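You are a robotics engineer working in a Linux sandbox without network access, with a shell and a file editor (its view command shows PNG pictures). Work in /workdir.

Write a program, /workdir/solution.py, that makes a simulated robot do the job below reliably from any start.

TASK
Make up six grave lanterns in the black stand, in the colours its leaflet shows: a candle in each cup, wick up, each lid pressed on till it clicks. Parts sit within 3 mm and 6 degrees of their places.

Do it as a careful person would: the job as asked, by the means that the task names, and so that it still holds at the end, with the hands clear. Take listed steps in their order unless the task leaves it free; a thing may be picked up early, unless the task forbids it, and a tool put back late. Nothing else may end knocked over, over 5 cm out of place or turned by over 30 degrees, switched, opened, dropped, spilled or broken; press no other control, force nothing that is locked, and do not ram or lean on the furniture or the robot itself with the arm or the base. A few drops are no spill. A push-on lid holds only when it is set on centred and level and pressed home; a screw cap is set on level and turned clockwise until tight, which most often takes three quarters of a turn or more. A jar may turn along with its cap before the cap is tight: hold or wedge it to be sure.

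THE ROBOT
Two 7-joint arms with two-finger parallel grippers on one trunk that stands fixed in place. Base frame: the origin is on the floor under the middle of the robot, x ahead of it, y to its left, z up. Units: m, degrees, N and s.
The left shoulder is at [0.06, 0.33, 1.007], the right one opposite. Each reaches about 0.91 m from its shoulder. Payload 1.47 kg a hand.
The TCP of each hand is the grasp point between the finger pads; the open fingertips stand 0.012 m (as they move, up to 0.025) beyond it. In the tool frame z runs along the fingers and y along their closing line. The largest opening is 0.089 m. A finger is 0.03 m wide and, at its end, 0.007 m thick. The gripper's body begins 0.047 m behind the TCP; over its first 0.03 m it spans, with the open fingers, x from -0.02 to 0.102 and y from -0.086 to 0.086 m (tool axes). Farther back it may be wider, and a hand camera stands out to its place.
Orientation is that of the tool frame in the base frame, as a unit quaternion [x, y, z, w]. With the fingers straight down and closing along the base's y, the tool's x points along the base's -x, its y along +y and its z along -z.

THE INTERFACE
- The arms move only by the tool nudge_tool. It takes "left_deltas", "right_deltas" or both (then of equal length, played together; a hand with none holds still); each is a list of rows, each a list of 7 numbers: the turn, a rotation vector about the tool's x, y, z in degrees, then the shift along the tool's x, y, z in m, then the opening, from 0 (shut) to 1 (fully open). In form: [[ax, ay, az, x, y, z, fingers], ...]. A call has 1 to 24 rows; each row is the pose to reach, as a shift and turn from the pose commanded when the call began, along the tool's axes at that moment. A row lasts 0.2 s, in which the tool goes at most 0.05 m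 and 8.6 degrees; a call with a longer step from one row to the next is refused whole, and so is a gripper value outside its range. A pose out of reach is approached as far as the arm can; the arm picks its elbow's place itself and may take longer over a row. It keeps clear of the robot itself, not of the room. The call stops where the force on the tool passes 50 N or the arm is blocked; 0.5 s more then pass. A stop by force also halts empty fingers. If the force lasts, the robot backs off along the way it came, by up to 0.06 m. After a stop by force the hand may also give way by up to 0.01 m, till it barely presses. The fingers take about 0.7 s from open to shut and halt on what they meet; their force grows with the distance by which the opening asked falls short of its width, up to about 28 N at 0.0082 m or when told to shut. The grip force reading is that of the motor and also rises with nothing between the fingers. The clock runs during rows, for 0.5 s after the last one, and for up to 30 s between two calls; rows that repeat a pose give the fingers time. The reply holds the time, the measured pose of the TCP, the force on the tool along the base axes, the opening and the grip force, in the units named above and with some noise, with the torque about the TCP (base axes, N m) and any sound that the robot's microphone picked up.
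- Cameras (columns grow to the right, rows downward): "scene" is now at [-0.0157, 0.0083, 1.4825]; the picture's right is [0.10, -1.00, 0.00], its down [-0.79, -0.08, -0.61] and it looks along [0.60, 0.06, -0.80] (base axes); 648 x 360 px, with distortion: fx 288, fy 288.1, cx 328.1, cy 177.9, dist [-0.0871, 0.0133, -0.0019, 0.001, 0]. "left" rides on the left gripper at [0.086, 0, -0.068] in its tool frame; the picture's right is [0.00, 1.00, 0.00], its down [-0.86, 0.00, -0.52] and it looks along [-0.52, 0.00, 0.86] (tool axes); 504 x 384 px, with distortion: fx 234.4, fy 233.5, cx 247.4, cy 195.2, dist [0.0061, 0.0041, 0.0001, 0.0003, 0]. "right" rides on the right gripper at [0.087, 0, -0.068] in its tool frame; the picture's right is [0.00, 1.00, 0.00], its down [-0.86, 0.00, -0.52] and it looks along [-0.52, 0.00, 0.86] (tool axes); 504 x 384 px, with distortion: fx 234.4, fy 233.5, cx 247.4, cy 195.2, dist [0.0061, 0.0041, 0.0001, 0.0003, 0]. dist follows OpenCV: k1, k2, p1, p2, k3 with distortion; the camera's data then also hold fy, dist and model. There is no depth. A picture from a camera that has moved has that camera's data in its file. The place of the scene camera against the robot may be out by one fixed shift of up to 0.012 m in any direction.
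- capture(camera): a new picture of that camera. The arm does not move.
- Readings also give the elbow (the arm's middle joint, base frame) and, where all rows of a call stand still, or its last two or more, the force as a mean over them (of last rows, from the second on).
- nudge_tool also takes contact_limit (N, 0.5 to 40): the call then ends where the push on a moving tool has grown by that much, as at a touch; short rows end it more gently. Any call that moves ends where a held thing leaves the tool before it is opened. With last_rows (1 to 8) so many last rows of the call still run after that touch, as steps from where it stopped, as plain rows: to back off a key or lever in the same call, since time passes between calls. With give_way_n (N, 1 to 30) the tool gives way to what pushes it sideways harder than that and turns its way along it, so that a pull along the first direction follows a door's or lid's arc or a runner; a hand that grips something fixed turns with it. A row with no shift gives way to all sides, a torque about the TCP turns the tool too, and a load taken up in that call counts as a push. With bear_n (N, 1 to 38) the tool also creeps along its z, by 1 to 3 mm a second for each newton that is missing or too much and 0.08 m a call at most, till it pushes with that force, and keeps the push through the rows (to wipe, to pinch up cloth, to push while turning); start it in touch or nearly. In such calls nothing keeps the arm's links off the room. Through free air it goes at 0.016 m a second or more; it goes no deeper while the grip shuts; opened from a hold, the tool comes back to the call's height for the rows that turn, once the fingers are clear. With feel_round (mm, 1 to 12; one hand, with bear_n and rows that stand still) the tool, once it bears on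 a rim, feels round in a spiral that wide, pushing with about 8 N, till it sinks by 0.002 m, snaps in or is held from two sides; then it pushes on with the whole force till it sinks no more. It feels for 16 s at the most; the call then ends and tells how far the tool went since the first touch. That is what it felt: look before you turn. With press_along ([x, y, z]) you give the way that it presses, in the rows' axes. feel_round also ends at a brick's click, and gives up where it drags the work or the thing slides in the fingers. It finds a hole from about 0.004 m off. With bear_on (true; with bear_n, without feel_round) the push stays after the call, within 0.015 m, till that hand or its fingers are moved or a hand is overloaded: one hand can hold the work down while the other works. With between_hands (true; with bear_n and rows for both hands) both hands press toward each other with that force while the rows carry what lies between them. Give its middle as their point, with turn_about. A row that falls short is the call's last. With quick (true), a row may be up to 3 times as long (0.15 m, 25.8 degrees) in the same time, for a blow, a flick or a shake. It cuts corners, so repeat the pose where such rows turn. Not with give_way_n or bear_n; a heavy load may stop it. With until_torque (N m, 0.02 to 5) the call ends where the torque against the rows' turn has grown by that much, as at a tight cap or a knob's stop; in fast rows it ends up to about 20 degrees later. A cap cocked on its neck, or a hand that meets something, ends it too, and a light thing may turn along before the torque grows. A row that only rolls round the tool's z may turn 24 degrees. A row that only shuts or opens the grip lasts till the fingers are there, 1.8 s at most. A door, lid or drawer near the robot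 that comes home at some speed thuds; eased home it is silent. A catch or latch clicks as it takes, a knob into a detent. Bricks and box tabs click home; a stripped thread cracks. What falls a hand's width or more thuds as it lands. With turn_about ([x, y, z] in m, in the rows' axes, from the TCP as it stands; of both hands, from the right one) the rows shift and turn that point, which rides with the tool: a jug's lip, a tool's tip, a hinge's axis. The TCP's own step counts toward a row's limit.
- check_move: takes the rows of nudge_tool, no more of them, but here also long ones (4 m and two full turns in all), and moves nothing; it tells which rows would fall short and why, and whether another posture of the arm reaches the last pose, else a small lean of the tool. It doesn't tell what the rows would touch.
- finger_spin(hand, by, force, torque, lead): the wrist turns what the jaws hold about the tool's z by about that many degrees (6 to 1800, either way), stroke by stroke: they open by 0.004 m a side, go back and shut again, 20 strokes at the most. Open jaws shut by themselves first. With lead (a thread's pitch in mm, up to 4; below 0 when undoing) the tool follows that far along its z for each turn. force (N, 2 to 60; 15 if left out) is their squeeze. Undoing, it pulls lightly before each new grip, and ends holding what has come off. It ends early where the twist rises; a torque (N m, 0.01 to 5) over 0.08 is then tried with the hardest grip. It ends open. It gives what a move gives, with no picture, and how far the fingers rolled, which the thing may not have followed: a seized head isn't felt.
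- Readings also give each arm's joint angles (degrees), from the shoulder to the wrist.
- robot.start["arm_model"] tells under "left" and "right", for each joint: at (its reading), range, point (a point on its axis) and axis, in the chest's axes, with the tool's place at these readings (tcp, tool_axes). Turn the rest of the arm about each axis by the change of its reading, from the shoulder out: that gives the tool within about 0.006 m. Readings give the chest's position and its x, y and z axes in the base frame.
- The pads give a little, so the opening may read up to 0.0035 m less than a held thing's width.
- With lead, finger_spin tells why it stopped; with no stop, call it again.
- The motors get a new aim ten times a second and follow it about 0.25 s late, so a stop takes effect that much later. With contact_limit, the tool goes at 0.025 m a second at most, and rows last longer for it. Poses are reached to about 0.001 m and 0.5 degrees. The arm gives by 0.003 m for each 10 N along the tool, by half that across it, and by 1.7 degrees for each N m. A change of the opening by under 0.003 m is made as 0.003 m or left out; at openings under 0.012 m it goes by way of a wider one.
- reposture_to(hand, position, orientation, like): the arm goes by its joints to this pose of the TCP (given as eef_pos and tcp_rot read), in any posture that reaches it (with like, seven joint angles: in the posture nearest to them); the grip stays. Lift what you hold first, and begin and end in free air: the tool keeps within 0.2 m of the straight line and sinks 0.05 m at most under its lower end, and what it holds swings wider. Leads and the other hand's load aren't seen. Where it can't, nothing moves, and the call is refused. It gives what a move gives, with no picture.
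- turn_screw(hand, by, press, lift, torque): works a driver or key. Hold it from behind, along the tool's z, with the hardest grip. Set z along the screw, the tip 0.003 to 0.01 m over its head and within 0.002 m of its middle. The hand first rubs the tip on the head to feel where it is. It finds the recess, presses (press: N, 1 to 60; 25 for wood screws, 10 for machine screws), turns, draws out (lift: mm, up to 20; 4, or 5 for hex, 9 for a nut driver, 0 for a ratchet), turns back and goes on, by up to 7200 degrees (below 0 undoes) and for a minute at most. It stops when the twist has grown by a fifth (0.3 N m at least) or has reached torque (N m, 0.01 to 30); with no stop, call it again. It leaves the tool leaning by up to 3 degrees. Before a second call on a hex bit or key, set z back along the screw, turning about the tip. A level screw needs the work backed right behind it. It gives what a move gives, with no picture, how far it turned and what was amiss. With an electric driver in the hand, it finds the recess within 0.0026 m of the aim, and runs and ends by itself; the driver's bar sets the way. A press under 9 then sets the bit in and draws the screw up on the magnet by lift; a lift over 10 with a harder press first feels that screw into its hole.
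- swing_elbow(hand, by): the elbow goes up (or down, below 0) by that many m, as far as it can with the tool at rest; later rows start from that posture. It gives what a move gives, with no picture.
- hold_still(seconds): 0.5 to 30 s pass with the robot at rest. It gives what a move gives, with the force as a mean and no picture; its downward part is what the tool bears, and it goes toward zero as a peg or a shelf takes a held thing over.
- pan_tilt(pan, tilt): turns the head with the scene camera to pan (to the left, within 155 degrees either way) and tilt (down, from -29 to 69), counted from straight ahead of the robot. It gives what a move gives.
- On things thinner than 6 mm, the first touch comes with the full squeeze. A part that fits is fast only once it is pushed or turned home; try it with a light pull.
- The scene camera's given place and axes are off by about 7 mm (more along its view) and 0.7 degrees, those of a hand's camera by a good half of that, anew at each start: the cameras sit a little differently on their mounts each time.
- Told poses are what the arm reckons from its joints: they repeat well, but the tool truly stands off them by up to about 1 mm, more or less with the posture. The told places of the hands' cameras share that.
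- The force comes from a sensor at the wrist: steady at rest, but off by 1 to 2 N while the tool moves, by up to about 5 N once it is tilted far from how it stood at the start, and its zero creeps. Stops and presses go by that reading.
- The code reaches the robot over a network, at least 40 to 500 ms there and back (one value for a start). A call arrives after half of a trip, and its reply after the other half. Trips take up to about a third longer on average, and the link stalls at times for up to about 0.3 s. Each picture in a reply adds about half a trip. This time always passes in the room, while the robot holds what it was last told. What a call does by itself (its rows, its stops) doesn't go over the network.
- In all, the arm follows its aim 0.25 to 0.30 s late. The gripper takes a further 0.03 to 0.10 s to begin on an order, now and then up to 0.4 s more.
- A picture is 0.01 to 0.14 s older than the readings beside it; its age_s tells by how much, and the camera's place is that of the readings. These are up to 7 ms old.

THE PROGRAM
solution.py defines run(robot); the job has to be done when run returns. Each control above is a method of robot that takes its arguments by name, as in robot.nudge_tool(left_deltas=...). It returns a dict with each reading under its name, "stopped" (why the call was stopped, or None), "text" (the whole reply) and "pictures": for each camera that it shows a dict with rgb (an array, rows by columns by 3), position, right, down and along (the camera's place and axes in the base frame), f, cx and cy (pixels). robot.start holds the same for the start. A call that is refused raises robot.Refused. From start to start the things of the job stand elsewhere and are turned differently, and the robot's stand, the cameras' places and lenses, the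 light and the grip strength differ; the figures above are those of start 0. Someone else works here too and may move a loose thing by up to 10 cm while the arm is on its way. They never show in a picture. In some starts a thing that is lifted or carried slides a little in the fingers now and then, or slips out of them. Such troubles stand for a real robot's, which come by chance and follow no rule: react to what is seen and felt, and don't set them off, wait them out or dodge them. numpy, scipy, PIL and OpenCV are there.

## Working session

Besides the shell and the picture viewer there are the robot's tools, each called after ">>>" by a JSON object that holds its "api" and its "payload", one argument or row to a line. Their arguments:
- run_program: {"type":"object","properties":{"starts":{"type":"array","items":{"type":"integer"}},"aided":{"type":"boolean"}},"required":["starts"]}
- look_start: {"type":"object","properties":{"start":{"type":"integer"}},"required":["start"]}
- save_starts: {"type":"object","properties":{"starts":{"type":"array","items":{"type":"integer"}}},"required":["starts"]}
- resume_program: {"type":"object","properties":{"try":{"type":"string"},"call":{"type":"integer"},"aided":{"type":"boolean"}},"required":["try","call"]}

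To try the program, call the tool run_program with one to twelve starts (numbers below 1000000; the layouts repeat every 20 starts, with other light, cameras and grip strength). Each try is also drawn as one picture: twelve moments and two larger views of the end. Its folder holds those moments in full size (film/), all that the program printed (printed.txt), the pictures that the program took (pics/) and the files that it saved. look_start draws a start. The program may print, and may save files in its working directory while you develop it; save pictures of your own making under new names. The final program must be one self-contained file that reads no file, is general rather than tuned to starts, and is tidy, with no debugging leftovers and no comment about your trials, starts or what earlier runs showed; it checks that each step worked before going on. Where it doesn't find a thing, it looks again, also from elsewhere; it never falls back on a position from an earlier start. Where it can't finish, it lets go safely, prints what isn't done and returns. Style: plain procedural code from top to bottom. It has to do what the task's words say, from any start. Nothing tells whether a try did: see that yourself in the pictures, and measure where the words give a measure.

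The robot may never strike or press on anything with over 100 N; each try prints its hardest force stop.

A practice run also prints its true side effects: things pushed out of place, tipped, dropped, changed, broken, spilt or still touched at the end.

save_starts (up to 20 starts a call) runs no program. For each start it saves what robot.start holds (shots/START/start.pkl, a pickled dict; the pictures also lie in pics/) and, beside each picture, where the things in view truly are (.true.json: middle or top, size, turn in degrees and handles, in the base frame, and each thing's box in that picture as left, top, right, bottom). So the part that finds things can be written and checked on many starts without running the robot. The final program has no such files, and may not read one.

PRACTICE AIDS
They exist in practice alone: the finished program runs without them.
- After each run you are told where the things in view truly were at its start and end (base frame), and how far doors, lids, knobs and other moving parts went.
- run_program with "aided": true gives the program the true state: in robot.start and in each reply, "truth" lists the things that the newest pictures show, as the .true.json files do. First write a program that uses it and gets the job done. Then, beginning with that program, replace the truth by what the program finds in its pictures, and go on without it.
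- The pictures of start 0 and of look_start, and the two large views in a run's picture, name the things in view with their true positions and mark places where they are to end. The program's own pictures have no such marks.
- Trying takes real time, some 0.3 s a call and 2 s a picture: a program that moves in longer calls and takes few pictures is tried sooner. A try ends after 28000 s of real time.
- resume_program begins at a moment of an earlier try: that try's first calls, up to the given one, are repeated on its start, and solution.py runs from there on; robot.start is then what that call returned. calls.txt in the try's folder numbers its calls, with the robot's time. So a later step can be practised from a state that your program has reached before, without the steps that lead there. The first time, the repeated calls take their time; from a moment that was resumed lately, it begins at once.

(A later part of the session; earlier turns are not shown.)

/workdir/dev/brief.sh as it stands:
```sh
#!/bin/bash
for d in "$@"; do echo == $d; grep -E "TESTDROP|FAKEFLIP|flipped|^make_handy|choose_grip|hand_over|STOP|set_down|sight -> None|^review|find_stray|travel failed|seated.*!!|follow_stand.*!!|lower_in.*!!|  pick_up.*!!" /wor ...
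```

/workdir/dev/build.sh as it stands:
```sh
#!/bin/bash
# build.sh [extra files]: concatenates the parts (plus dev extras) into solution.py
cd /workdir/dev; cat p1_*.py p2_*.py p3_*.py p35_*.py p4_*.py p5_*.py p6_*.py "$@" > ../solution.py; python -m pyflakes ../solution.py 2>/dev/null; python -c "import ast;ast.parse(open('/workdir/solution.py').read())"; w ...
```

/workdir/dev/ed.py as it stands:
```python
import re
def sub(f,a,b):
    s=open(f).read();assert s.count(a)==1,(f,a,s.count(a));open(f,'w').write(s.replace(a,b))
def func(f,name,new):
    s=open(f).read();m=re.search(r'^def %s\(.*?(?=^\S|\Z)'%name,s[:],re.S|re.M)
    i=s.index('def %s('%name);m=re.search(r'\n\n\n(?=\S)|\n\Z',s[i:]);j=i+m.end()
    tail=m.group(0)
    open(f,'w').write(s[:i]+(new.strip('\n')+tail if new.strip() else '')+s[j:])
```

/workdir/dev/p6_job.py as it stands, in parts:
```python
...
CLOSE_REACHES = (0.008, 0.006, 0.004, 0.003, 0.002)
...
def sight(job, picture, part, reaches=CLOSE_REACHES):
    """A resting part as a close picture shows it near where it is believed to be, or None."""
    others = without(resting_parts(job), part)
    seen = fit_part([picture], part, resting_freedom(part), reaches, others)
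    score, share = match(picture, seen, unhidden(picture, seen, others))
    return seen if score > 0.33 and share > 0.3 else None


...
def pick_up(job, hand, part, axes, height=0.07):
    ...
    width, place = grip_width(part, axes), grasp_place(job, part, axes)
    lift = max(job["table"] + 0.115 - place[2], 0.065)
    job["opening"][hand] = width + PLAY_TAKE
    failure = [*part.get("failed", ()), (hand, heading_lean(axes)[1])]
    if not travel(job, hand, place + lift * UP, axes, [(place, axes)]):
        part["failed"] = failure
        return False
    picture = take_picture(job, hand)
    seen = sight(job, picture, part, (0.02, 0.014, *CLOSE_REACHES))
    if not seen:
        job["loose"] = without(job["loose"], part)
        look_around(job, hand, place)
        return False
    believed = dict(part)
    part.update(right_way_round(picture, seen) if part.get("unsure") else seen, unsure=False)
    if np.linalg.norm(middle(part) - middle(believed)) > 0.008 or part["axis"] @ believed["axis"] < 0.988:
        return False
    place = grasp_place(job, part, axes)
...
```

View /workdir/runs/020_start11/film.png

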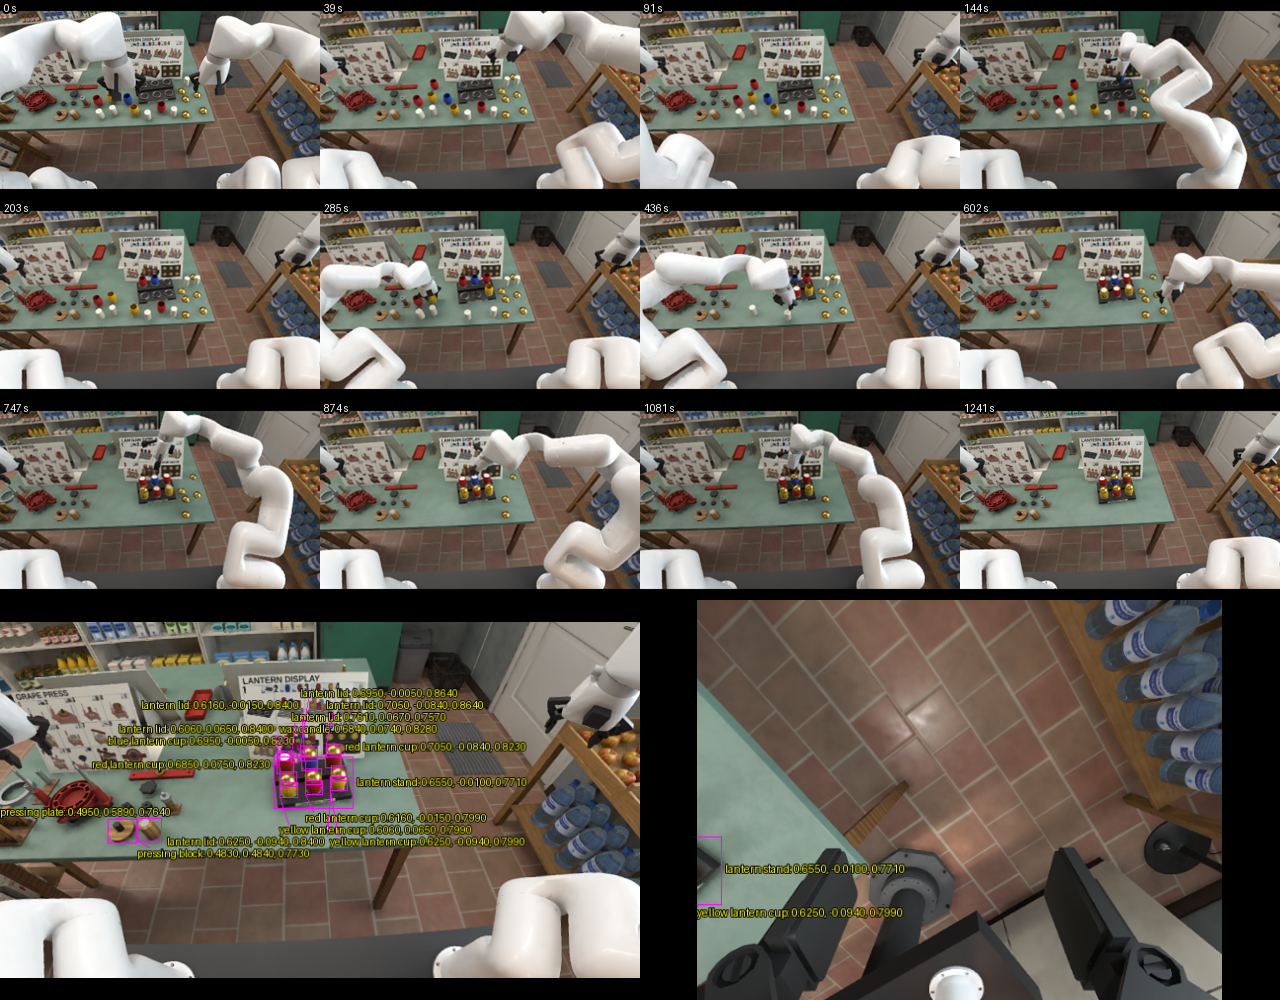

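```bash
cd /workdir/dev; cat > /tmp/e.py <<'E'
from ed import *
J='p6_job.py'
sub(J,'''    seen = sight(job, picture, part, (0.02, 0.014, *CLOSE_REACHES))
''','''    seen = sight(job, picture, part, CLOSE_REACHES[1:] if part.get("astray") else (0.02, 0.014, *CLOSE_REACHES))
''')
E
PYTHONPATH=. python /tmp/e.py; ./build.sh dbg.py; grep -A8 "^reseat" ../runs/020_start1[35]/trace.txt | grep -vE "locate_seat" | cut -c30-170; grep -B3 -A8 "lower_in  left (614.6" ../runs/020_start11/trace.txt | cut -c1-150
```

```text
1627 ../solution.py
:reseat_lid  4 -> None
-  choose_grip  gold@(589.3,97.8,819.9) -> [0.600 right h40/l10]
-  pick_up  right gold@(589.3,97.8,819.9) h40/l10 0.007 -> True | 
-    sight -> gold@(590.1,98.0,819.9) | (0.8,0.2,0.0) m0.96/1.00 pic73
-    guarded True left -0.1 [-0.8, 0.2, 0.5] t 783.7 J [  2  58  58  78 -54  62  25]
-    sight -> gold@(590.2,98.2,819.8) | (0.1,0.3,-0.1) m0.82/1.00 pic74
-  put_in  right 4 h40/l10 -> True | 
-    lower_in  right (589.7,98.1,756.9) h40/l10 -> True | 

:reseat_lid  0 -> None
-  choose_grip  gold@(662.0,183.9,843.9) -> [0.604 left h-40/l10]
-  pick_up  left gold@(662.0,183.9,843.9) h-40/l10 0.007 -> True | 
-    sight -> gold@(662.7,183.7,843.8) | (0.7,-0.2,-0.1) m0.85/1.00 pic91
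-    guarded True left 0.8 [-0.2, 0.4, 0.7] t 1012.4 J [-36  47  63  96 -46  56  -1]
-    sight -> gold@(662.6,183.5,843.7) | (-0.2,-0.2,-0.1) m0.73/1.00 pic92
-inspect_stand  -> None
-  follow_stand  pics[93, 94, 95] -> True | 

:reseat_lid  5 -> None
-  choose_grip  gold@(592.6,0.9,828.9) -> [0.600 left h-30/l10]
-  pick_up  left gold@(592.6,0.9,828.9) h-30/l10 0.007 -> True | 
-    sight -> gold@(596.7,-1.8,829.0) | (4.1,-2.7,0.1) m0.41/1.00 pic73
-    guarded True left 0.4 [-0.1, 0.0, 0.1] t 725.0 J [-17  54  67  93 -58  61  34]
-    sight -> gold@(593.5,0.8,828.9) | (-3.2,2.6,-0.1) m0.68/1.00 pic74
-  put_in  left 5 h-30/l10 -> True | 
-    !! slid pic 75 (-5.2,-0.1,-0.9) 0.2 deg

:reseat_lid  0 -> None
-  choose_grip  gold@(658.4,167.3,852.9) -> [0.610 left h-50/l10]
-  pick_up  left gold@(658.4,167.3,852.9) h-50/l10 0.007 -> True | 
-    sight -> gold@(659.3,167.2,852.9) | (0.9,-0.1,0.0) m0.96/1.00 pic91
-    guarded True left -0.6 [0.0, 0.0, 0.5] t 936.5 J [-37  52  69  94 -50  61  -8]
-    sight -> gold@(659.4,167.2,852.8) | (0.0,0.0,-0.1) m0.83/1.00 pic92
-inspect_stand  -> None
-  follow_stand  pics[93, 94, 95] -> True | 
  sight -> red@(574.9,357.7,740.7) s0.96 | (-0.5,-0.9,0.1) m0.83/0.93 pic39
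put_in  left 4 h-32/l10 -> True | 
  locate_seat  pics[40] 4 -> (614.6,-15.6,763.8) | (-0.5,-0.6,0.0) q1.00
  lower_in  left (614.6,-15.6,763.8) h-32/l10 -> False | !!
    guarded False left 9.8 [-0.5, 0.1, -0.5] t 336.4 J [-12  60  64  88 -62  59  32]
  locate_seat  pics[41] 4 -> (614.5,-15.9,763.8) | (-0.5,-0.9,0.0) q1.00
  lower_in  left (614.5,-15.9,763.8) h-32/l10 -> True | 
    guarded False left 3.3 [-0.5, 0.0, -0.2] t 349.9 J [-12  60  62  87 -61  59  32]
  seated  pics[42] red@(614.5,-15.9,763.8) -> True | a0.98 d1.0
choose_move  1 [0 1 2 3 4 5] -> left seat3 cost0.0 white@(473.8,-111.0,740.8) s0.97
pick_up  left white@(473.8,-111.0,740.8) s0.97 h-47/l0 -> True | 
  sight -> white@(473.3,-111.2,740.9) s0.97 | (-0.5,-0.2,0.0) m0.95/1.00 pic43
```

>>> {"api": "run_program", "payload": {
  "starts": [51,52,53,54,55,56,57,58,59,61]
}}

```text
start 51: the program ran to its end; ended at 1061 s after 624 calls; force stops 0; side effects: none; picture: runs/021_start51/film.png
truly, at the start (base frame, m): lantern stand middle [0.655, -0.01, 0.773], turned -83.0 degrees; red lantern cup middle [0.717, 0.276, 0.779], turned 138.0 degrees; wax candle middle [0.48, 0.325, 0.78], turned -141.0 degrees; blue lantern cup middle [0.58, 0.17, 0.779], turned -91.0 degrees; wax candle middle [0.502, 0.25, 0.78], turned -31.0 degrees; red lantern cup middle [0.576, 0.359, 0.779], turned -138.0 degrees; wax candle middle [0.727, -0.23, 0.78], turned -95.0 degrees; yellow lantern cup middle [0.599, 0.273, 0.779], turned -92.0 degrees; wax candle middle [0.735, -0.307, 0.78], turned 95.0 degrees; red lantern cup middle [0.507, -0.038, 0.779], turned -62.0 degrees; wax candle middle [0.459, 0.043, 0.78], turned 167.0 degrees; yellow lantern cup middle [0.496, 0.122, 0.779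], turned -66.0 degrees; wax candle middle [0.475, -0.111, 0.78], turned 84.0 degrees; lantern lid middle [0.466, -0.184, 0.758], turned -102.0 degrees; lantern lid middle [0.489, -0.298, 0.758], turned -166.0 degrees; lantern lid middle [0.587, -0.202, 0.758], turned 88.0 degrees
truly, at the end (base frame, m): lantern stand middle [0.655, -0.01, 0.773], turned -83.0 degrees; red lantern cup middle [0.686, 0.074, 0.825], turned 79.0 degrees; blue lantern cup middle [0.695, -0.005, 0.825], turned -68.0 degrees; red lantern cup middle [0.616, -0.015, 0.801], turned 132.0 degrees; yellow lantern cup middle [0.606, 0.065, 0.801], turned -121.0 degrees; red lantern cup middle [0.705, -0.084, 0.825], turned -35.0 degrees; yellow lantern cup middle [0.626, -0.094, 0.801], turned -79.0 degrees; wax candle middle [0.697, -0.005, 0.83], turned 87.0 degrees; lantern lid middle [0.686, 0.074, 0.866], turned -124.0 degrees; lantern lid middle [0.606, 0.065, 0.842], turned -125.0 degrees; lantern lid middle [0.705, -0.084, 0.866], turned 135.0 degrees; lantern lid middle [0.616, -0.015, 0.842], turned -78.0 degrees; lantern lid middle [0.626, -0.094, 0.842], turned -10.0 degrees; lantern lid middle [0.695, -0.005, 0.866], turned -41.0 degrees; pressing plate middle [0.495, 0.589, 0.766], turned -89.0 degrees; pressing block middle [0.483, 0.484, 0.775], turned -89.0 degrees
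All six lanterns are made up, and each lid clicked.
pick_up  right white@(727.0,-230.1,744.5) s0.98 h-21/l15 -> False | !!
sight -> None | (0.0,0.0,0.0) m0.00/1.00 pic62 !!
!! slid pic 80 (-1.5,-0.1,2.5) 0.0 deg
!! slid pic 88 (0.1,0.0,-2.7) 0.1 deg
cpu 42 pics 97

start 52: the program ran to its end; ended at 1097 s after 706 calls; force stops 0; side effects: none; picture: runs/021_start52/film.png
truly, at the start (base frame, m): lantern stand middle [0.642, 0.093, 0.772], turned -87.0 degrees; red lantern cup middle [0.82, 0.452, 0.778], turned -174.0 degrees; wax candle middle [0.742, 0.361, 0.779], turned 152.0 degrees; blue lantern cup middle [0.438, 0.425, 0.778], turned 131.0 degrees; wax candle middle [0.596, 0.37, 0.779], turned 175.0 degrees; red lantern cup middle [0.439, 0.23, 0.778], turned -75.0 degrees; wax candle middle [0.861, -0.161, 0.779], turned 162.0 degrees; yellow lantern cup middle [0.528, 0.404, 0.778], turned 105.0 degrees; wax candle middle [0.763, -0.161, 0.779], turned -50.0 degrees; red lantern cup middle [0.61, 0.295, 0.778], turned -76.0 degrees; wax candle middle [0.523, 0.274, 0.779], turned 100.0 degrees; yellow lantern cup middle [0.611, 0.475, 0.778], turned 166.0 degrees; wax candle middle [0.431, 0.05, 0.779], turned -22.0 degrees; lantern lid middle [0.465, -0.056, 0.757], turned -128.0 degrees; lantern lid middle [0.435, -0.185, 0.757], turned -156.0 degrees; lantern lid middle [0.559, -0.103, 0.757], turned -85.0 degrees
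truly, at the end (base frame, m): lantern stand middle [0.643, 0.093, 0.772], turned -87.0 degrees; red lantern cup middle [0.687, 0.015, 0.824], turned 120.0 degrees; blue lantern cup middle [0.682, 0.095, 0.824], turned 126.0 degrees; red lantern cup middle [0.603, 0.09, 0.8], turned -95.0 degrees; yellow lantern cup middle [0.608, 0.011, 0.8], turned 76.0 degrees; red lantern cup middle [0.678, 0.175, 0.824], turned -146.0 degrees; yellow lantern cup middle [0.598, 0.17, 0.8], turned 175.0 degrees; lantern lid middle [0.598, 0.17, 0.841], turned -121.0 degrees; lantern lid middle [0.603, 0.09, 0.841], turned -135.0 degrees; lantern lid middle [0.678, 0.175, 0.865], turned -119.0 degrees; lantern lid middle [0.682, 0.095, 0.865], turned -125.0 degrees; lantern lid middle [0.687, 0.015, 0.865], turned 179.0 degrees; lantern lid middle [0.608, 0.011, 0.841], turned 47.0 degrees; press spindle middle [0.55, 0.542, 0.791], turned -90.0 degrees; pressing block middle [0.46, 0.582, 0.774], turned -90.0 degrees; pressing plate middle [0.472, 0.687, 0.765], turned -90.0 degrees
All six lanterns are made up, and each lid clicked.
put_in  left 2 h-57/l15 -> False | !!
!! STOP t 495.2 stopped in row 5 (left hand): the held thing left the tool; the commanded pose is now the meas
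!! travel failed  left (663.7,50.8,957.9) h-57/l15
!! slid pic 61 (-0.6,0.1,-1.3) 2.4 deg
!! slid pic 91 (0.7,-0.0,-4.1) 0.1 deg
!! slid pic 95 (1.7,-0.0,-1.1) 0.1 deg
!! unreachable left [(630.6,-90.2,769.2) h34/l15] [ -8.  57.  62.  58. -48.  88. -41.]
!! unreachable left [(686.5,6.2,906.1) h-87/l10] [-13.  59.  69.  69. -51.  70.  -9.]
!! unreachable left [(595.9,112.1,994.7) h-22/l25] [ -0.  65.  67.  48. -50.  84. -44.]
cpu 45 pics 104

start 53: the program ran to its end; ended at 1389 s after 925 calls; force stops 0; side effects: none; picture: runs/021_start53/film.png
truly, at the start (base frame, m): lantern stand middle [0.629, 0.1, 0.766], turned -85.0 degrees; red lantern cup middle [0.464, 0.361, 0.772], turned -96.0 degrees; wax candle middle [0.675, 0.412, 0.773], turned -17.0 degrees; blue lantern cup middle [0.481, 0.144, 0.772], turned 50.0 degrees; wax candle middle [0.768, 0.407, 0.773], turned -73.0 degrees; red lantern cup middle [0.473, 0.254, 0.772], turned 47.0 degrees; wax candle middle [0.722, -0.129, 0.773], turned 175.0 degrees; yellow lantern cup middle [0.579, 0.445, 0.772], turned -167.0 degrees; wax candle middle [0.552, -0.133, 0.773], turned 55.0 degrees; red lantern cup middle [0.676, 0.291, 0.772], turned -116.0 degrees; wax candle middle [0.583, 0.346, 0.773], turned 58.0 degrees; yellow lantern cup middle [0.479, 0.47, 0.772], turned 113.0 degrees; wax candle middle [0.561, -0.206, 0.773], turned 127.0 degrees; lantern lid middle [0.479, 0.001, 0.751], turned 152.0 degrees; lantern lid middle [0.632, -0.207, 0.751], turned 95.0 degrees; lantern lid middle [0.468, -0.207, 0.751], turned -28.0 degrees
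truly, at the end (base frame, m): lantern stand middle [0.629, 0.1, 0.766], turned -85.0 degrees; red lantern cup middle [0.663, 0.183, 0.818], turned -162.0 degrees; blue lantern cup middle [0.669, 0.104, 0.818], turned 77.0 degrees; red lantern cup middle [0.676, 0.023, 0.818], turned 52.0 degrees; yellow lantern cup middle [0.583, 0.177, 0.794], turned 162.0 degrees; wax candle middle [0.506, -0.027, 0.755], turned -20.0 degrees; red lantern cup middle [0.59, 0.098, 0.794], turned -177.0 degrees; yellow lantern cup middle [0.596, 0.018, 0.794], turned 105.0 degrees; lantern lid middle [0.583, 0.177, 0.836], turned 131.0 degrees; lantern lid middle [0.596, 0.018, 0.836], turned 125.0 degrees; lantern lid middle [0.663, 0.183, 0.86], turned -39.0 degrees; lantern lid middle [0.59, 0.098, 0.836], turned 128.0 degrees; lantern lid middle [0.879, -0.163, 0.751], turned 108.0 degrees; lantern lid middle [0.669, 0.104, 0.86], turned 64.0 degrees; press spindle middle [0.572, 0.537, 0.786], turned -89.0 degrees; pressing block middle [0.482, 0.576, 0.768], turned -89.0 degrees
Not done: lantern 3 of the upper tier lacks its candle, lid.
406.9,737.7) s0.95 h-4/l15 -> False | !!
!! STOP t 764.2 stopped in row 4 (left hand): the held thing left the tool; the commanded pose is now the meas
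pick_up  right white@(560.6,-205.9,738.1) s0.93 h14/l0 -> False | !!
!! STOP t 840.9 stopped in row 5 (right hand): the held thing left the tool; the commanded pose is now the mea
pick_up  right white@(549.1,-187.0,755.3)^[-0.45  0.89  0.01] s1.00 h117/l-20 -> False | !!
pick_up  right white@(520.1,-131.6,755.8)^[ 0.46 -0.89 -0.  ] s1.00 h-62/l-25 -> False | !!
pick_up  right white@(519.5,-128.9,756.2)^[ 0.46 -0.89 -0.02] s1.00 h-62/l-35 -> False | !!
!! unreachable right [(544.6,-177.5,768.1) h117/l45] [-48.  45.  64. 108.  -7.  60.  78.]
!! slid pic 98 (-1.7,-0.0,2.9) 0.0 deg
pick_up  left white@(519.7,-124.2,737.8) s1.00 h-45/l0 -> False | !!
sight -> None | (0.0,0.0,0.0) m0.00/1.00 pic103 !!
!! slid pic 112 (-0.8,-0.3,1.7) 1.0 deg
pick_up  left gold@(478.6,1.3,737.6) s0.98 h-38/l0 -> False | !!
!! slid pic 133 (-0.5,0.1,2.0) 0.2 deg
cpu 58 pics 138

start 54: the program ran to its end; ended at 948 s after 638 calls; force stops 0; side effects: none; picture: runs/021_start54/film.png
truly, at the start (base frame, m): lantern stand middle [0.634, -0.072, 0.769], turned -89.0 degrees; red lantern cup middle [0.466, 0.297, 0.775], turned 173.0 degrees; wax candle middle [0.815, 0.215, 0.776], turned 93.0 degrees; blue lantern cup middle [0.492, -0.05, 0.775], turned 32.0 degrees; wax candle middle [0.733, 0.232, 0.776], turned -95.0 degrees; red lantern cup middle [0.6, 0.109, 0.775], turned 150.0 degrees; wax candle middle [0.719, -0.394, 0.776], turned 85.0 degrees; yellow lantern cup middle [0.51, 0.184, 0.775], turned -100.0 degrees; wax candle middle [0.616, -0.264, 0.776], turned -87.0 degrees; red lantern cup middle [0.686, 0.142, 0.775], turned -10.0 degrees; wax candle middle [0.48, 0.042, 0.776], turned -102.0 degrees; yellow lantern cup middle [0.623, 0.225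, 0.775], turned -108.0 degrees; wax candle middle [0.449, -0.13, 0.776], turned 20.0 degrees; lantern lid middle [0.429, -0.213, 0.754], turned -75.0 degrees; lantern lid middle [0.425, -0.383, 0.754], turned -3.0 degrees; lantern lid middle [0.537, -0.298, 0.754], turned 83.0 degrees
truly, at the end (base frame, m): lantern stand middle [0.634, -0.072, 0.769], turned -89.0 degrees; red lantern cup middle [0.673, 0.009, 0.821], turned -175.0 degrees; blue lantern cup middle [0.674, -0.071, 0.821], turned 13.0 degrees; wax candle middle [0.674, -0.071, 0.826], turned -122.0 degrees; red lantern cup middle [0.594, -0.073, 0.797], turned 128.0 degrees; yellow lantern cup middle [0.595, -0.152, 0.797], turned -107.0 degrees; red lantern cup middle [0.675, -0.151, 0.821], turned 19.0 degrees; yellow lantern cup middle [0.592, 0.008, 0.797], turned -110.0 degrees; lantern lid middle [0.594, -0.073, 0.838], turned -66.0 degrees; lantern lid middle [0.595, -0.152, 0.838], turned 44.0 degrees; lantern lid middle [0.592, 0.008, 0.838], turned 121.0 degrees; lantern lid middle [0.673, 0.009, 0.862], turned -22.0 degrees; lantern lid middle [0.674, -0.071, 0.862], turned 38.0 degrees; lantern lid middle [0.675, -0.151, 0.862], turned -136.0 degrees; star nut middle [0.533, 0.527, 0.749], turned -89.0 degrees; pressing plate middle [0.443, 0.51, 0.762], turned -89.0 degrees
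All six lanterns are made up, and each lid clicked.
pick_up  right yellow@(508.9,184.3,739.7) s0.95 h49/l10 -> False | !!
sight -> None | (0.0,0.0,0.0) m0.00/1.00 pic30 !!
!! slid pic 84 (-0.6,-0.1,2.1) 0.2 deg
!! unreachable right [(826.3,-351.7,768.4) h38/l25] [-15.  48.  55.  69. -43.  83. 120.]
cpu 44 pics 97

start 55: the program ran to its end; ended at 961 s after 639 calls; force stops 0; side effects: none; picture: runs/021_start55/film.png
truly, at the start (base frame, m): lantern stand middle [0.626, 0.084, 0.77], turned -85.0 degrees; red lantern cup middle [0.461, 0.499, 0.776], turned 52.0 degrees; wax candle middle [0.85, 0.361, 0.777], turned -152.0 degrees; blue lantern cup middle [0.529, 0.35, 0.776], turned 72.0 degrees; wax candle middle [0.614, 0.349, 0.777], turned -69.0 degrees; red lantern cup middle [0.477, 0.227, 0.776], turned -75.0 degrees; wax candle middle [0.743, -0.197, 0.777], turned 82.0 degrees; yellow lantern cup middle [0.603, 0.43, 0.776], turned -70.0 degrees; wax candle middle [0.664, -0.233, 0.777], turned 158.0 degrees; red lantern cup middle [0.645, 0.271, 0.776], turned -86.0 degrees; wax candle middle [0.413, 0.01, 0.777], turned 13.0 degrees; yellow lantern cup middle [0.762, 0.38, 0.776], turned 12.0 degrees; wax candle middle [0.525, -0.09, 0.777], turned 138.0 degrees; lantern lid middle [0.477, 0.089, 0.755], turned -40.0 degrees; lantern lid middle [0.387, -0.185, 0.755], turned -179.0 degrees; lantern lid middle [0.411, -0.062, 0.755], turned 175.0 degrees
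truly, at the end (base frame, m): lantern stand middle [0.626, 0.084, 0.77], turned -85.0 degrees; red lantern cup middle [0.586, 0.081, 0.798], turned -85.0 degrees; blue lantern cup middle [0.666, 0.087, 0.822], turned -2.0 degrees; red lantern cup middle [0.673, 0.007, 0.822], turned -49.0 degrees; yellow lantern cup middle [0.58, 0.16, 0.798], turned -88.0 degrees; red lantern cup middle [0.659, 0.166, 0.822], turned -166.0 degrees; yellow lantern cup middle [0.593, 0.001, 0.798], turned -4.0 degrees; lantern lid middle [0.593, 0.001, 0.84], turned -61.0 degrees; lantern lid middle [0.666, 0.087, 0.864], turned 167.0 degrees; lantern lid middle [0.58, 0.16, 0.84], turned -174.0 degrees; lantern lid middle [0.659, 0.166, 0.864], turned 129.0 degrees; lantern lid middle [0.673, 0.007, 0.864], turned -101.0 degrees; lantern lid middle [0.586, 0.081, 0.84], turned 138.0 degrees; press spindle middle [0.574, 0.534, 0.79], turned -94.0 degrees; pressing block middle [0.487, 0.58, 0.772], turned -94.0 degrees; pressing plate middle [0.507, 0.684, 0.763], turned -94.0 degrees
All six lanterns are made up, and each lid clicked.
!! unreachable left [(673.3,-2.2,904.7) h-88/l10] [-10.  52.  59.  73. -40.  64. -12.]
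!! unreachable left [(579.4,104.2,993.4) h-23/l25] [ -2.  64.  68.  53. -49.  83. -42.]
cpu 39 pics 93

start 56: the program ran to its end; ended at 754 s after 378 calls; force stops 0; side effects: none; picture: runs/021_start56/film.png
truly, at the start (base frame, m): lantern stand middle [0.564, 0.009, 0.772], turned -84.0 degrees; red lantern cup middle [0.421, 0.348, 0.778], turned 13.0 degrees; wax candle middle [0.76, 0.37, 0.779], turned 61.0 degrees; blue lantern cup middle [0.523, 0.193, 0.778], turned 95.0 degrees; wax candle middle [0.669, 0.254, 0.779], turned -59.0 degrees; red lantern cup middle [0.416, 0.206, 0.778], turned 110.0 degrees; wax candle middle [0.699, -0.274, 0.779], turned 180.0 degrees; yellow lantern cup middle [0.576, 0.416, 0.778], turned -98.0 degrees; wax candle middle [0.514, -0.286, 0.779], turned 77.0 degrees; red lantern cup middle [0.594, 0.202, 0.778], turned -86.0 degrees; wax candle middle [0.51, 0.288, 0.779], turned 103.0 degrees; yellow lantern cup middle [0.668, 0.34, 0.778], turned -107.0 degrees; wax candle middle [0.414, -0.03, 0.779], turned 100.0 degrees; lantern lid middle [0.534, -0.197, 0.757], turned -39.0 degrees; lantern lid middle [0.409, -0.159, 0.757], turned 45.0 degrees; lantern lid middle [0.389, 0.056, 0.757], turned -133.0 degrees
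truly, at the end (base frame, m): lantern stand middle [0.564, 0.009, 0.772], turned -84.0 degrees; red lantern cup middle [0.421, 0.348, 0.778], turned 13.0 degrees; wax candle middle [0.76, 0.37, 0.779], turned 61.0 degrees; blue lantern cup middle [0.604, 0.012, 0.824], turned 51.0 degrees; wax candle middle [0.669, 0.253, 0.779], turned -58.0 degrees; red lantern cup middle [0.596, 0.092, 0.824], turned 105.0 degrees; wax candle middle [0.699, -0.274, 0.779], turned 180.0 degrees; yellow lantern cup middle [0.532, -0.075, 0.8], turned -79.0 degrees; wax candle middle [0.514, -0.286, 0.779], turned 77.0 degrees; red lantern cup middle [0.612, -0.068, 0.824], turned -99.0 degrees; wax candle middle [0.51, 0.288, 0.779], turned 103.0 degrees; yellow lantern cup middle [0.516, 0.085, 0.8], turned 174.0 degrees; wax candle middle [0.414, -0.03, 0.779], turned 100.0 degrees; lantern lid middle [0.534, -0.197, 0.757], turned -39.0 degrees; lantern lid middle [0.409, -0.159, 0.757], turned 45.0 degrees; lantern lid middle [0.389, 0.056, 0.757], turned -133.0 degrees
Not done: lantern 1 of the upper tier lacks its candle, lid; lantern 2 of the upper tier lacks its candle, lid; lantern 3 of the upper tier lacks its candle, lid; lantern 1 of the lower tier lacks its candle, lid; lantern 2 of the lower tier lacks its red cup, candle, lid; lantern 3 of the lower tier lacks its candle, lid.
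!! slid pic 84 (-4.1,-0.3,9.0) 1.0 deg
cpu 134 pics 89

start 57: the program ran to its end; ended at 4413 s after 3024 calls; force stops 0; side effects: none; picture: runs/021_start57/film.png
truly, at the start (base frame, m): lantern stand middle [0.65, 0.013, 0.774], turned -88.0 degrees; red lantern cup middle [0.447, 0.188, 0.779], turned -83.0 degrees; wax candle middle [0.541, 0.302, 0.78], turned 62.0 degrees; blue lantern cup middle [0.676, 0.388, 0.779], turned 76.0 degrees; wax candle middle [0.674, 0.291, 0.78], turned -113.0 degrees; red lantern cup middle [0.548, 0.206, 0.779], turned -77.0 degrees; wax candle middle [0.72, -0.145, 0.78], turned 21.0 degrees; yellow lantern cup middle [0.449, 0.327, 0.779], turned 87.0 degrees; wax candle middle [0.484, -0.253, 0.78], turned 86.0 degrees; red lantern cup middle [0.822, 0.322, 0.779], turned 32.0 degrees; wax candle middle [0.468, 0.073, 0.78], turned -18.0 degrees; yellow lantern cup middle [0.552, 0.386, 0.779], turned -50.0 degrees; wax candle middle [0.461, -0.101, 0.78], turned 90.0 degrees; lantern lid middle [0.467, -0.18, 0.758], turned 91.0 degrees; lantern lid middle [0.48, -0.027, 0.758], turned -83.0 degrees; lantern lid middle [0.54, -0.182, 0.758], turned -8.0 degrees
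truly, at the end (base frame, m): lantern stand middle [0.65, 0.014, 0.774], turned -88.0 degrees; red lantern cup middle [0.687, 0.095, 0.825], turned -31.0 degrees; blue lantern cup middle [0.69, 0.015, 0.825], turned -39.0 degrees; red lantern cup middle [0.693, -0.065, 0.825], turned -154.0 degrees; wax candle middle [0.687, 0.096, 0.83], turned 33.0 degrees; yellow lantern cup middle [0.608, 0.092, 0.801], turned 46.0 degrees; red lantern cup middle [0.61, 0.013, 0.801], turned 74.0 degrees; yellow lantern cup middle [0.613, -0.068, 0.801], turned -128.0 degrees; lantern lid middle [0.512, 0.184, 0.758], turned 136.0 degrees; lantern lid middle [0.608, 0.092, 0.843], turned -76.0 degrees; lantern lid middle [0.61, 0.013, 0.843], turned 17.0 degrees; lantern lid middle [0.69, 0.015, 0.867], turned 22.0 degrees; lantern lid middle [0.693, -0.065, 0.867], turned -16.0 degrees; lantern lid middle [0.613, -0.068, 0.843], turned 42.0 degrees; press spindle middle [0.532, 0.466, 0.793], turned -86.0 degrees; pressing plate middle [0.444, 0.604, 0.766], turned -86.0 degrees
Not done: lantern 1 of the upper tier lacks its lid.
  38.  75. 122. -45.  56.  42.]
!! unreachable left [(686.5,95.0,890.5) h-151/l0] [-119.   40.  110.  105.  -45.   78.   31.]
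!! travel failed  left (721.3,114.6,1010.5) h-151/l0
put_in  left 0 h-151/l0 -> False | !!
!! unreachable left [(686.7,94.7,889.9) h-151/l-0] [-51.  37.  75. 123. -45.  56.  42.]
!! unreachable left [(686.7,94.7,889.9) h-151/l-0] [-119.   41.  111.  105.  -46.   78.   31.]
!! travel failed  left (721.6,114.4,1009.9) h-151/l-0
put_in  left 0 h-151/l0 -> False | !!
!! unreachable left [(686.8,93.9,890.3) h-151/l-0] [-52.  38.  76. 123. -45.  57.  42.]
!! unreachable left [(686.8,93.9,890.3) h-151/l-0] [-119.   41.  111.  105.  -46.   78.   32.]
!! travel failed  left (721.7,113.6,1010.3) h-151/l-0
put_in  left 0 h-151/l0 -> False | !!
!! unreachable left [(687.7,94.7,890.7) h-151/l0] [-52.  38.  76. 123. -46.  57.  42.]
!! unreachable left [(687.7,94.7,890.7) h-151/l0] [-119.   41.  111.  105.  -46.   79.   32.]
!! travel failed  left (722.6,114.3,1010.7) h-151/l0
cpu 126 pics 380

start 58: the program ran to its end; ended at 1009 s after 614 calls; force stops 0; side effects: none; picture: runs/021_start58/film.png
truly, at the start (base frame, m): lantern stand middle [0.66, 0.074, 0.771], turned -87.0 degrees; red lantern cup middle [0.481, 0.313, 0.777], turned -26.0 degrees; wax candle middle [0.736, 0.38, 0.778], turned -131.0 degrees; blue lantern cup middle [0.584, 0.257, 0.777], turned -118.0 degrees; wax candle middle [0.662, 0.273, 0.778], turned 170.0 degrees; red lantern cup middle [0.489, 0.231, 0.777], turned 176.0 degrees; wax candle middle [0.901, -0.175, 0.778], turned -24.0 degrees; yellow lantern cup middle [0.615, 0.433, 0.777], turned -77.0 degrees; wax candle middle [0.769, -0.206, 0.778], turned 27.0 degrees; red lantern cup middle [0.516, 0.412, 0.777], turned -164.0 degrees; wax candle middle [0.537, 0.011, 0.778], turned -177.0 degrees; yellow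 lantern cup middle [0.64, 0.344, 0.777], turned -101.0 degrees; wax candle middle [0.479, 0.103, 0.778], turned 95.0 degrees; lantern lid middle [0.473, -0.086, 0.756], turned -128.0 degrees; lantern lid middle [0.433, -0.205, 0.756], turned -148.0 degrees; lantern lid middle [0.581, -0.117, 0.756], turned -75.0 degrees
truly, at the end (base frame, m): lantern stand middle [0.66, 0.074, 0.771], turned -87.0 degrees; red lantern cup middle [0.697, 0.155, 0.823], turned 4.0 degrees; blue lantern cup middle [0.699, 0.075, 0.823], turned 137.0 degrees; red lantern cup middle [0.704, -0.004, 0.823], turned -170.0 degrees; yellow lantern cup middle [0.623, -0.008, 0.799], turned -89.0 degrees; red lantern cup middle [0.62, 0.071, 0.799], turned 140.0 degrees; yellow lantern cup middle [0.616, 0.152, 0.799], turned -140.0 degrees; lantern lid middle [0.616, 0.152, 0.84], turned -119.0 degrees; lantern lid middle [0.697, 0.155, 0.864], turned -159.0 degrees; lantern lid middle [0.62, 0.071, 0.84], turned -89.0 degrees; lantern lid middle [0.699, 0.075, 0.864], turned 174.0 degrees; lantern lid middle [0.623, -0.008, 0.84], turned -100.0 degrees; lantern lid middle [0.704, -0.004, 0.864], turned 6.0 degrees; press spindle middle [0.552, 0.513, 0.791], turned -88.0 degrees; pressing block middle [0.461, 0.549, 0.773], turned -88.0 degrees; pressing plate middle [0.47, 0.655, 0.764], turned -88.0 degrees
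All six lanterns are made up, and each lid clicked.
!! unreachable left [(700.7,63.9,905.2) h-82/l5] [-19.  54.  63.  73. -42.  66. -22.]
!! unreachable left [(433.7,-204.2,769.2) h-55/l10] [ -4.  64.  67.  48. -52.  88. -42.]
!! unreachable right [(706.2,2.5,906.9) h67/l15] [ -8.  72.  84.  56. -67.  81. -20.]
cpu 44 pics 93

start 59: the program ran to its end; ended at 1041 s after 645 calls; force stops 0; side effects: none; picture: runs/021_start59/film.png
truly, at the start (base frame, m): lantern stand middle [0.586, 0.048, 0.762], turned 89.0 degrees; red lantern cup middle [0.779, 0.403, 0.768], turned -95.0 degrees; wax candle middle [0.619, 0.433, 0.769], turned -4.0 degrees; blue lantern cup middle [0.571, 0.286, 0.768], turned -85.0 degrees; wax candle middle [0.642, 0.334, 0.769], turned -44.0 degrees; red lantern cup middle [0.451, 0.003, 0.768], turned 17.0 degrees; wax candle middle [0.722, 0.048, 0.769], turned 88.0 degrees; yellow lantern cup middle [0.521, 0.395, 0.768], turned -98.0 degrees; wax candle middle [0.89, -0.247, 0.769], turned 54.0 degrees; red lantern cup middle [0.715, 0.171, 0.768], turned -78.0 degrees; wax candle middle [0.492, 0.243, 0.769], turned 170.0 degrees; yellow lantern cup middle [0.435, 0.374, 0.768], turned 2.0 degrees; wax candle middle [0.463, 0.161, 0.769], turned -172.0 degrees; lantern lid middle [0.426, -0.123, 0.747], turned 5.0 degrees; lantern lid middle [0.449, -0.257, 0.747], turned 12.0 degrees; lantern lid middle [0.552, -0.153, 0.747], turned -43.0 degrees
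truly, at the end (base frame, m): lantern stand middle [0.586, 0.048, 0.762], turned 89.0 degrees; red lantern cup middle [0.545, -0.031, 0.814], turned -115.0 degrees; blue lantern cup middle [0.546, 0.049, 0.814], turned -140.0 degrees; red lantern cup middle [0.548, 0.129, 0.814], turned 34.0 degrees; yellow lantern cup middle [0.627, 0.127, 0.79], turned -146.0 degrees; red lantern cup middle [0.627, 0.048, 0.79], turned -131.0 degrees; yellow lantern cup middle [0.625, -0.033, 0.79], turned 15.0 degrees; lantern lid middle [0.625, -0.033, 0.831], turned 13.0 degrees; lantern lid middle [0.627, 0.127, 0.831], turned 69.0 degrees; lantern lid middle [0.545, -0.031, 0.855], turned -36.0 degrees; lantern lid middle [0.548, 0.129, 0.855], turned 104.0 degrees; lantern lid middle [0.627, 0.048, 0.831], turned -83.0 degrees; lantern lid middle [0.546, 0.049, 0.855], turned -88.0 degrees; press spindle middle [0.567, 0.498, 0.782], turned -91.0 degrees; pressing block middle [0.477, 0.539, 0.764], turned -91.0 degrees; pressing plate middle [0.492, 0.644, 0.755], turned -91.0 degrees
All six lanterns are made up, and each lid clicked.
pick_up  left yellow@(435.3,374.4,733.9) s0.99 h7/l0 -> False | !!
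sight -> None | (0.0,0.0,0.0) m0.00/0.92 pic31 !!
pick_up  left yellow@(436.3,374.1,733.7) s0.99 h77/l15 -> False | !!
sight -> None | (0.0,0.0,0.0) m0.00/1.00 pic36 !!
!! slid pic 54 (-1.3,0.0,1.4) 0.6 deg
!! slid pic 58 (-1.0,0.1,2.0) 0.8 deg
!! slid pic 66 (-1.1,0.3,1.8) 0.5 deg
cpu 43 pics 99

start 61: the program ran to its end; ended at 937 s after 628 calls; force stops 0; side effects: none; picture: runs/021_start61/film.png
truly, at the start (base frame, m): lantern stand middle [0.628, 0.06, 0.773], turned -91.0 degrees; red lantern cup middle [0.5, 0.464, 0.779], turned -5.0 degrees; wax candle middle [0.781, 0.395, 0.78], turned -91.0 degrees; blue lantern cup middle [0.544, 0.249, 0.779], turned 11.0 degrees; wax candle middle [0.795, 0.335, 0.78], turned 103.0 degrees; red lantern cup middle [0.484, 0.16, 0.779], turned 74.0 degrees; wax candle middle [0.7, -0.133, 0.78], turned -120.0 degrees; yellow lantern cup middle [0.706, 0.333, 0.779], turned 1.0 degrees; wax candle middle [0.768, -0.217, 0.78], turned 133.0 degrees; red lantern cup middle [0.64, 0.256, 0.779], turned -108.0 degrees; wax candle middle [0.472, 0.082, 0.78], turned 72.0 degrees; yellow lantern cup middle [0.542, 0.352, 0.779], turned -115.0 degrees; wax candle middle [0.482, 0.004, 0.78], turned 111.0 degrees; lantern lid middle [0.439, -0.075, 0.758], turned 43.0 degrees; lantern lid middle [0.461, -0.184, 0.758], turned -98.0 degrees; lantern lid middle [0.53, -0.116, 0.758], turned -98.0 degrees
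truly, at the end (base frame, m): lantern stand middle [0.628, 0.06, 0.773], turned -91.0 degrees; red lantern cup middle [0.588, 0.061, 0.801], turned -25.0 degrees; blue lantern cup middle [0.669, 0.058, 0.825], turned 14.0 degrees; red lantern cup middle [0.666, -0.022, 0.825], turned 32.0 degrees; yellow lantern cup middle [0.59, 0.141, 0.801], turned -19.0 degrees; red lantern cup middle [0.67, 0.138, 0.825], turned -158.0 degrees; yellow lantern cup middle [0.586, -0.019, 0.801], turned -141.0 degrees; wax candle middle [0.518, 0.045, 0.762], turned 144.0 degrees; lantern lid middle [0.59, 0.141, 0.842], turned 51.0 degrees; lantern lid middle [0.669, 0.058, 0.866], turned -110.0 degrees; lantern lid middle [0.666, -0.022, 0.866], turned -55.0 degrees; lantern lid middle [0.588, 0.061, 0.842], turned -91.0 degrees; lantern lid middle [0.623, -0.15, 0.758], turned -90.0 degrees; lantern lid middle [0.586, -0.019, 0.842], turned 41.0 degrees; pressing block middle [0.512, 0.565, 0.775], turned -94.0 degrees; press spindle middle [0.599, 0.518, 0.793], turned -94.0 degrees
Not done: lantern 1 of the upper tier lacks its candle, lid.
pick_up  right red@(484.4,159.2,743.7) s0.89 h59/l5 -> False | !!
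sight -> None | (0.0,0.0,0.0) m0.00/1.00 pic18 !!
pick_up  left white@(481.6,3.0,743.6) s0.97 h-38/l0 -> False | !!
!! STOP t 374.8 stopped in row 5 (left hand): the held thing left the tool; the commanded pose is now the meas
pick_up  right white@(500.4,11.8,761.8)^[ 0.41  0.91 -0.  ] s1.00 h-24/l50 -> False | !!
pick_up  right white@(500.6,11.3,761.5)^[0.4  0.91 0.  ] s1.00 h-24/l55 -> False | !!
cpu 48 pics 100
```

```bash
cd /workdir/dev
W=1200 ./brief.sh 021_start53 021_start61; grep -vE "locate_seat|  seated" ../runs/021_start56/trace.txt | cut -c1-230 | head -60
```

```text
== 021_start53
review   -> None | missing [] ;!! STOP t 356.3 stopped in row 7 (left hand): the held thing left the tool;!! travel failed  left (544,188,926) h-16/l0;MH white@(518,-17,755)^[ 0.13  0.99 -0.02] s1.00;g [5.896 right h-7/l15];PUfail;MH white@(517,-18,755)^[ 0.12  0.99 -0.02] s1.00;g [6.389 left h-7/l10];PUfail;MH white@(511,-22,755)^[ 0.16  0.99 -0.01] s1.00;g [7.065 right h-9/l30];PUfail;MH white@(504,-27,755)^[ 0.25  0.97 -0.01] s1.00;g [7.368 right h166/l-5];PUfail;MH white@(505,-32,754)^[ 0.26  0.97 -0.  ] s1.00;g [6.501 right h-15/l45];PUfail;MH white@(501,-35,754)^[ 0.26  0.97 -0.  ] s1.00;g [6.978 left h-15/l-15];PUfail;MH white@(498,-39,754)^[ 0.28  0.96 -0.  ] s1.00;g [6.917 left h-16/l0];PUfail;MH white@(501,-42,754)^[ 0.27  0.96 -0.  ] s1.00;g [6.912 right h-15/l5];PUfail;MH white@(500,-45,754)^[ 0.26  0.97 -0.  ] s1.00;g [7.660 right h165/l-25];PUfail;MH white@(505,-49,754)^[ 0.22  0.98 -0.  ] s1.00;g [8.279 left h-13/l-5];PUfail;MH white@(489,-48,754)^[ 0.41  0.91 -0.  ] s1.00;g [8.006 right h-24/l-10];PUfail;MH white@(487,-47,754)^[ 0.43  0.91 -0.  ] s1.00;g [8.048 left h-25/l-5];PUfail;!! STOP t 764.2 stopped in row 4 (left hand): the held thing left the tool;!! STOP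 t

== 021_start61
review   -> None | missing [] ;sight -> None | (0.0,0.0,0.0) m0.00/1.00 pic18 !!;!! STOP t 374.8 stopped in row 5 (left hand): the held thing left the tool;MH white@(500,11,761)^[ 0.41  0.91 -0.  ] s1.00;g [12.520 right h-24/l10];g [0.000 left h-30/l0];set_down  left;MH white@(500,11,761)^[ 0.41  0.91 -0.  ] s1.00;g [6.494 right h-24/l50];PUfail;MH white@(500,11,761)^[0.4  0.91 0.  ] s1.00;g [8.645 right h-24/l55];PUfail;MH white@(496,14,761)^[0.59 0.81 0.  ] s1.00;g [16.469 right h-26/l40];MH white@(496,14,761)^[0.59 0.81 0.  ] s1.00;g [16.469 right h-26/l40];MH white@(496,14,761)^[0.59 0.81 0.  ] s1.00;g [16.469 right h-26/l40];MH white@(496,14,761)^[0.59 0.81 0.  ] s1.00;g [16.469 right h-26/l40];MH white@(496,14,761)^[0.59 0.81 0.  ] s1.00;g [16.469 right h-26/l40];MH white@(496,14,761)^[0.59 0.81 0.  ] s1.00;g [16.469 right h-26/l40];MH white@(496,14,761)^[0.59 0.81 0.  ] s1.00;g [16.469 right h-26/l40];MH white@(496,14,761)^[0.59 0.81 0.  ] s1.00;g [16.469 right h-26/l40];MH white@(496,14,761)^[0.59 0.81 0.  ] s1.00;g [16.469 right h-26/l40];

fly_over  0.000 -> pics[0, 1, 2, 3, 4, 5, 6, 7, 8, 9, 10, 11]
calibrate -> None | (564.6,9.2,743.0 -84.4)[[0.7, -2.0, -3.1, -2.9, -0.9, -0.3], [-1.1, 0.8, -4.6, 5.9, -4.2, -3.4]][1.0, 0.99, 1.0, 0.99, 1.0, 0.98]
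review  pics[0, 1, 2, 3, 4, 5, 6, 7, 8, 9, 10, 11] -> None | missing ['white', 'white', 'white'] min 0.94 []
calibrate -> None | (563.9,8.7,743.5 -84.4)[[0.9, -2.0, -3.3, -2.0, -1.7, -1.5], [-1.2, 0.8, -4.7, 7.0, -4.6, -2.5]][1.0, 1.0, 1.0, 1.0, 1.0, 1.0]
review  pics[0, 1, 2, 3, 4, 5, 6, 7, 8, 9, 10, 11, 12, 13, 14, 15, 16, 17] -> None | missing ['white', 'red', 'white', 'white'] min 0.84 []
fly_over  0.080 -> pics[18, 19, 20, 21, 22, 23, 24, 25, 26, 27, 28, 29]
review  pics[0, 1, 2, 3, 4, 5, 6, 7, 8, 9, 10, 11, 18, 19, 20, 21, 22, 23, 24, 25, 26, 27, 28, 29, 12, 13, 14, 15, 16, 17] -> None | missing ['red', 'white', 'white'] min 0.63 [white@(361.3,-168.4,765.5)^[-0.09  0.99 -0.1 ] s0.63]
fly_over  0.000 -> pics[30, 31, 32, 33, 34, 35, 36, 37, 38, 39, 40, 41]
review  pics[30, 31, 32, 33, 34, 35, 36, 37, 38, 39, 40, 41] -> None | missing ['white', 'white'] min 0.61 [white@(339.8,358.5,761.6)^[-0.05  1.   -0.01] s0.61]
fly_over  -0.070 -> pics[42, 43, 44, 45, 46, 47, 48, 49, 50, 51, 52, 53]
review  pics[42, 43, 44, 45, 46, 47, 48, 49, 50, 51, 52, 53] -> None | missing ['white', 'white'] min 0.61 [white@(340.9,308.3,761.1)^[-0.02  1.    0.  ] s0.61]
fly_over  0.090 -> pics[54, 55, 56, 57, 58, 59, 60, 61, 62, 63, 64, 65]
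review  pics[54, 55, 56, 57, 58, 59, 60, 61, 62, 63, 64, 65] -> None | missing ['white', 'white', 'white'] min 0.84 []
choose_move  0 [0 1 2] -> left seat0 cost0.0 red@(415.9,205.8,743.5) s0.98
pick_up  left red@(415.9,205.8,743.5) s0.98 h-19/l0 -> True | 
  sight -> red@(416.0,205.6,743.4) s0.98 | (0.2,-0.2,-0.2) m0.82/1.00 pic66
  guarded True left 0.1 [0.2, -0.5, 0.1] t 494.9 J [-121   -4  140  148    4   30   -3]
  sight -> red@(414.8,205.8,743.3) s0.98 | (-1.2,0.2,-0.1) m0.69/0.92 pic67
put_in  left 0 h-24/l0 -> True | 
  lower_in  left (595.8,92.1,789.5) h-24/l0 -> True | 
    guarded False left 3.9 [0.2, -0.5, 0.3] t 511.6 J [-131  -34  150   97   21   55  -13]
choose_move  0 [1 2] -> left seat2 cost0.2 red@(594.0,202.8,742.2) s0.84
pick_up  left red@(594.0,202.8,742.2) s0.84 h-23/l0 -> True | 
  sight -> red@(593.3,202.4,742.4) s0.84 | (-0.7,-0.4,0.2) m0.83/1.00 pic70
  guarded True left 0.0 [0.1, -0.3, 0.1] t 532.3 J [-138  -33  148  108   24   45  -26]
  sight -> red@(592.3,202.7,742.8) s0.84 | (-1.0,0.4,0.4) m0.70/0.94 pic71
put_in  left 2 h-36/l0 -> True | 
  lower_in  left (611.2,-67.2,789.5) h-36/l0 -> True | 
    guarded True left 2.8 [-1.9, 1.1, 2.8] t 550.9 J [-127  -54  150   63   26   69  -12]
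choose_move  0 [1] -> left seat1 cost0.1 blue@(522.3,193.3,743.0) s0.96
pick_up  left blue@(522.3,193.3,743.0) s0.96 h-16/l0 -> True | 
  sight -> blue@(522.1,193.4,743.0) s0.96 | (-0.1,0.1,-0.0) m0.84/1.00 pic74
  guarded True left -0.1 [0.3, -0.3, -0.2] t 567.3 J [-122  -25  138  124   27   40  -19]
  sight -> blue@(521.3,193.6,743.0) s0.96 | (-0.9,0.1,0.0) m0.77/0.90 pic75
put_in  left 1 h-60/l0 -> True | 
  lower_in  left (603.7,12.7,789.5) h-60/l0 -> True | 
    guarded False left 3.7 [0.3, -0.4, 0.1] t 595.7 J [-126  -43  148   84   25   60  -44]
choose_move  0 [3 4 5] -> left seat5 cost4.9 yellow@(575.3,416.2,743.4) s0.98
pick_up  left yellow@(575.3,416.2,743.4) s0.98 h-31/l15 -> True | 
  sight -> yellow@(575.6,415.9,743.4) s0.98 | (0.4,-0.3,0.1) m0.97/1.00 pic78
  guarded True left -0.0 [-0.1, -0.1, -0.3] t 613.7 J [-152  -27  139  123   52   34  -81]
  sight -> yellow@(575.2,415.9,743.1) s0.98 | (-0.4,-0.0,-0.3) m0.85/0.96 pic79
put_in  left 5 h-11/l15 -> True | 
  lower_in  left (531.5,-74.7,765.5) h-11/l15 -> True | 
    guarded False left 3.9 [0.0, -0.2, 0.1] t 638.0 J [-113  -35  153  104   14   32   24]
choose_move  0 [3 4] -> left seat3 cost6.4 yellow@(667.3,340.2,743.5) s0.94
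make_handy  yellow@(667.3,340.2,743.5) s0.94 -> None
  choose_grip  yellow@(667.3,340.2,743.5) s0.94 -> [4.728 left h90/l55]
  pick_up  left yellow@(667.3,340.2,743.5) s0.94 h90/l55 -> True | 
    sight -> yellow@(667.4,338.6,743.3) s0.94 | (0.1,-1.6,-0.2) m0.77/1.00 pic82
    guarded True left 1.4 [-0.1, -1.2, 3.8] t 662.6 J [-126  -72  122   80    3   64  105]
    sight -> yellow@(667.1,341.0,742.4) s0.94 | (-0.3,2.3,-0.9) m0.42/1.00 pic83
  recover  left -> None
    set_down  left -> None
      !! slid pic 84 (-4.1,-0.3,9.0) 1.0 deg
      guarded False left 11.2 [-0.1, -1.0, 0.4] t 686.1 J [-78 -52 110 143 -17   4  98]
  recover  right -> None
choose_move  0 [3 4] -> right seat3 cost0.1 yellow@(534.4,206.8,743.5) s0.94
pick_up  right yellow@(534.4,206.8,743.5) s0.94 h49/l10 -> True | 
  sight -> yellow@(532.2,205.3,743.4) s0.94 | (-2.2,-1.5,-0.1) m0.90/1.00 pic85
```

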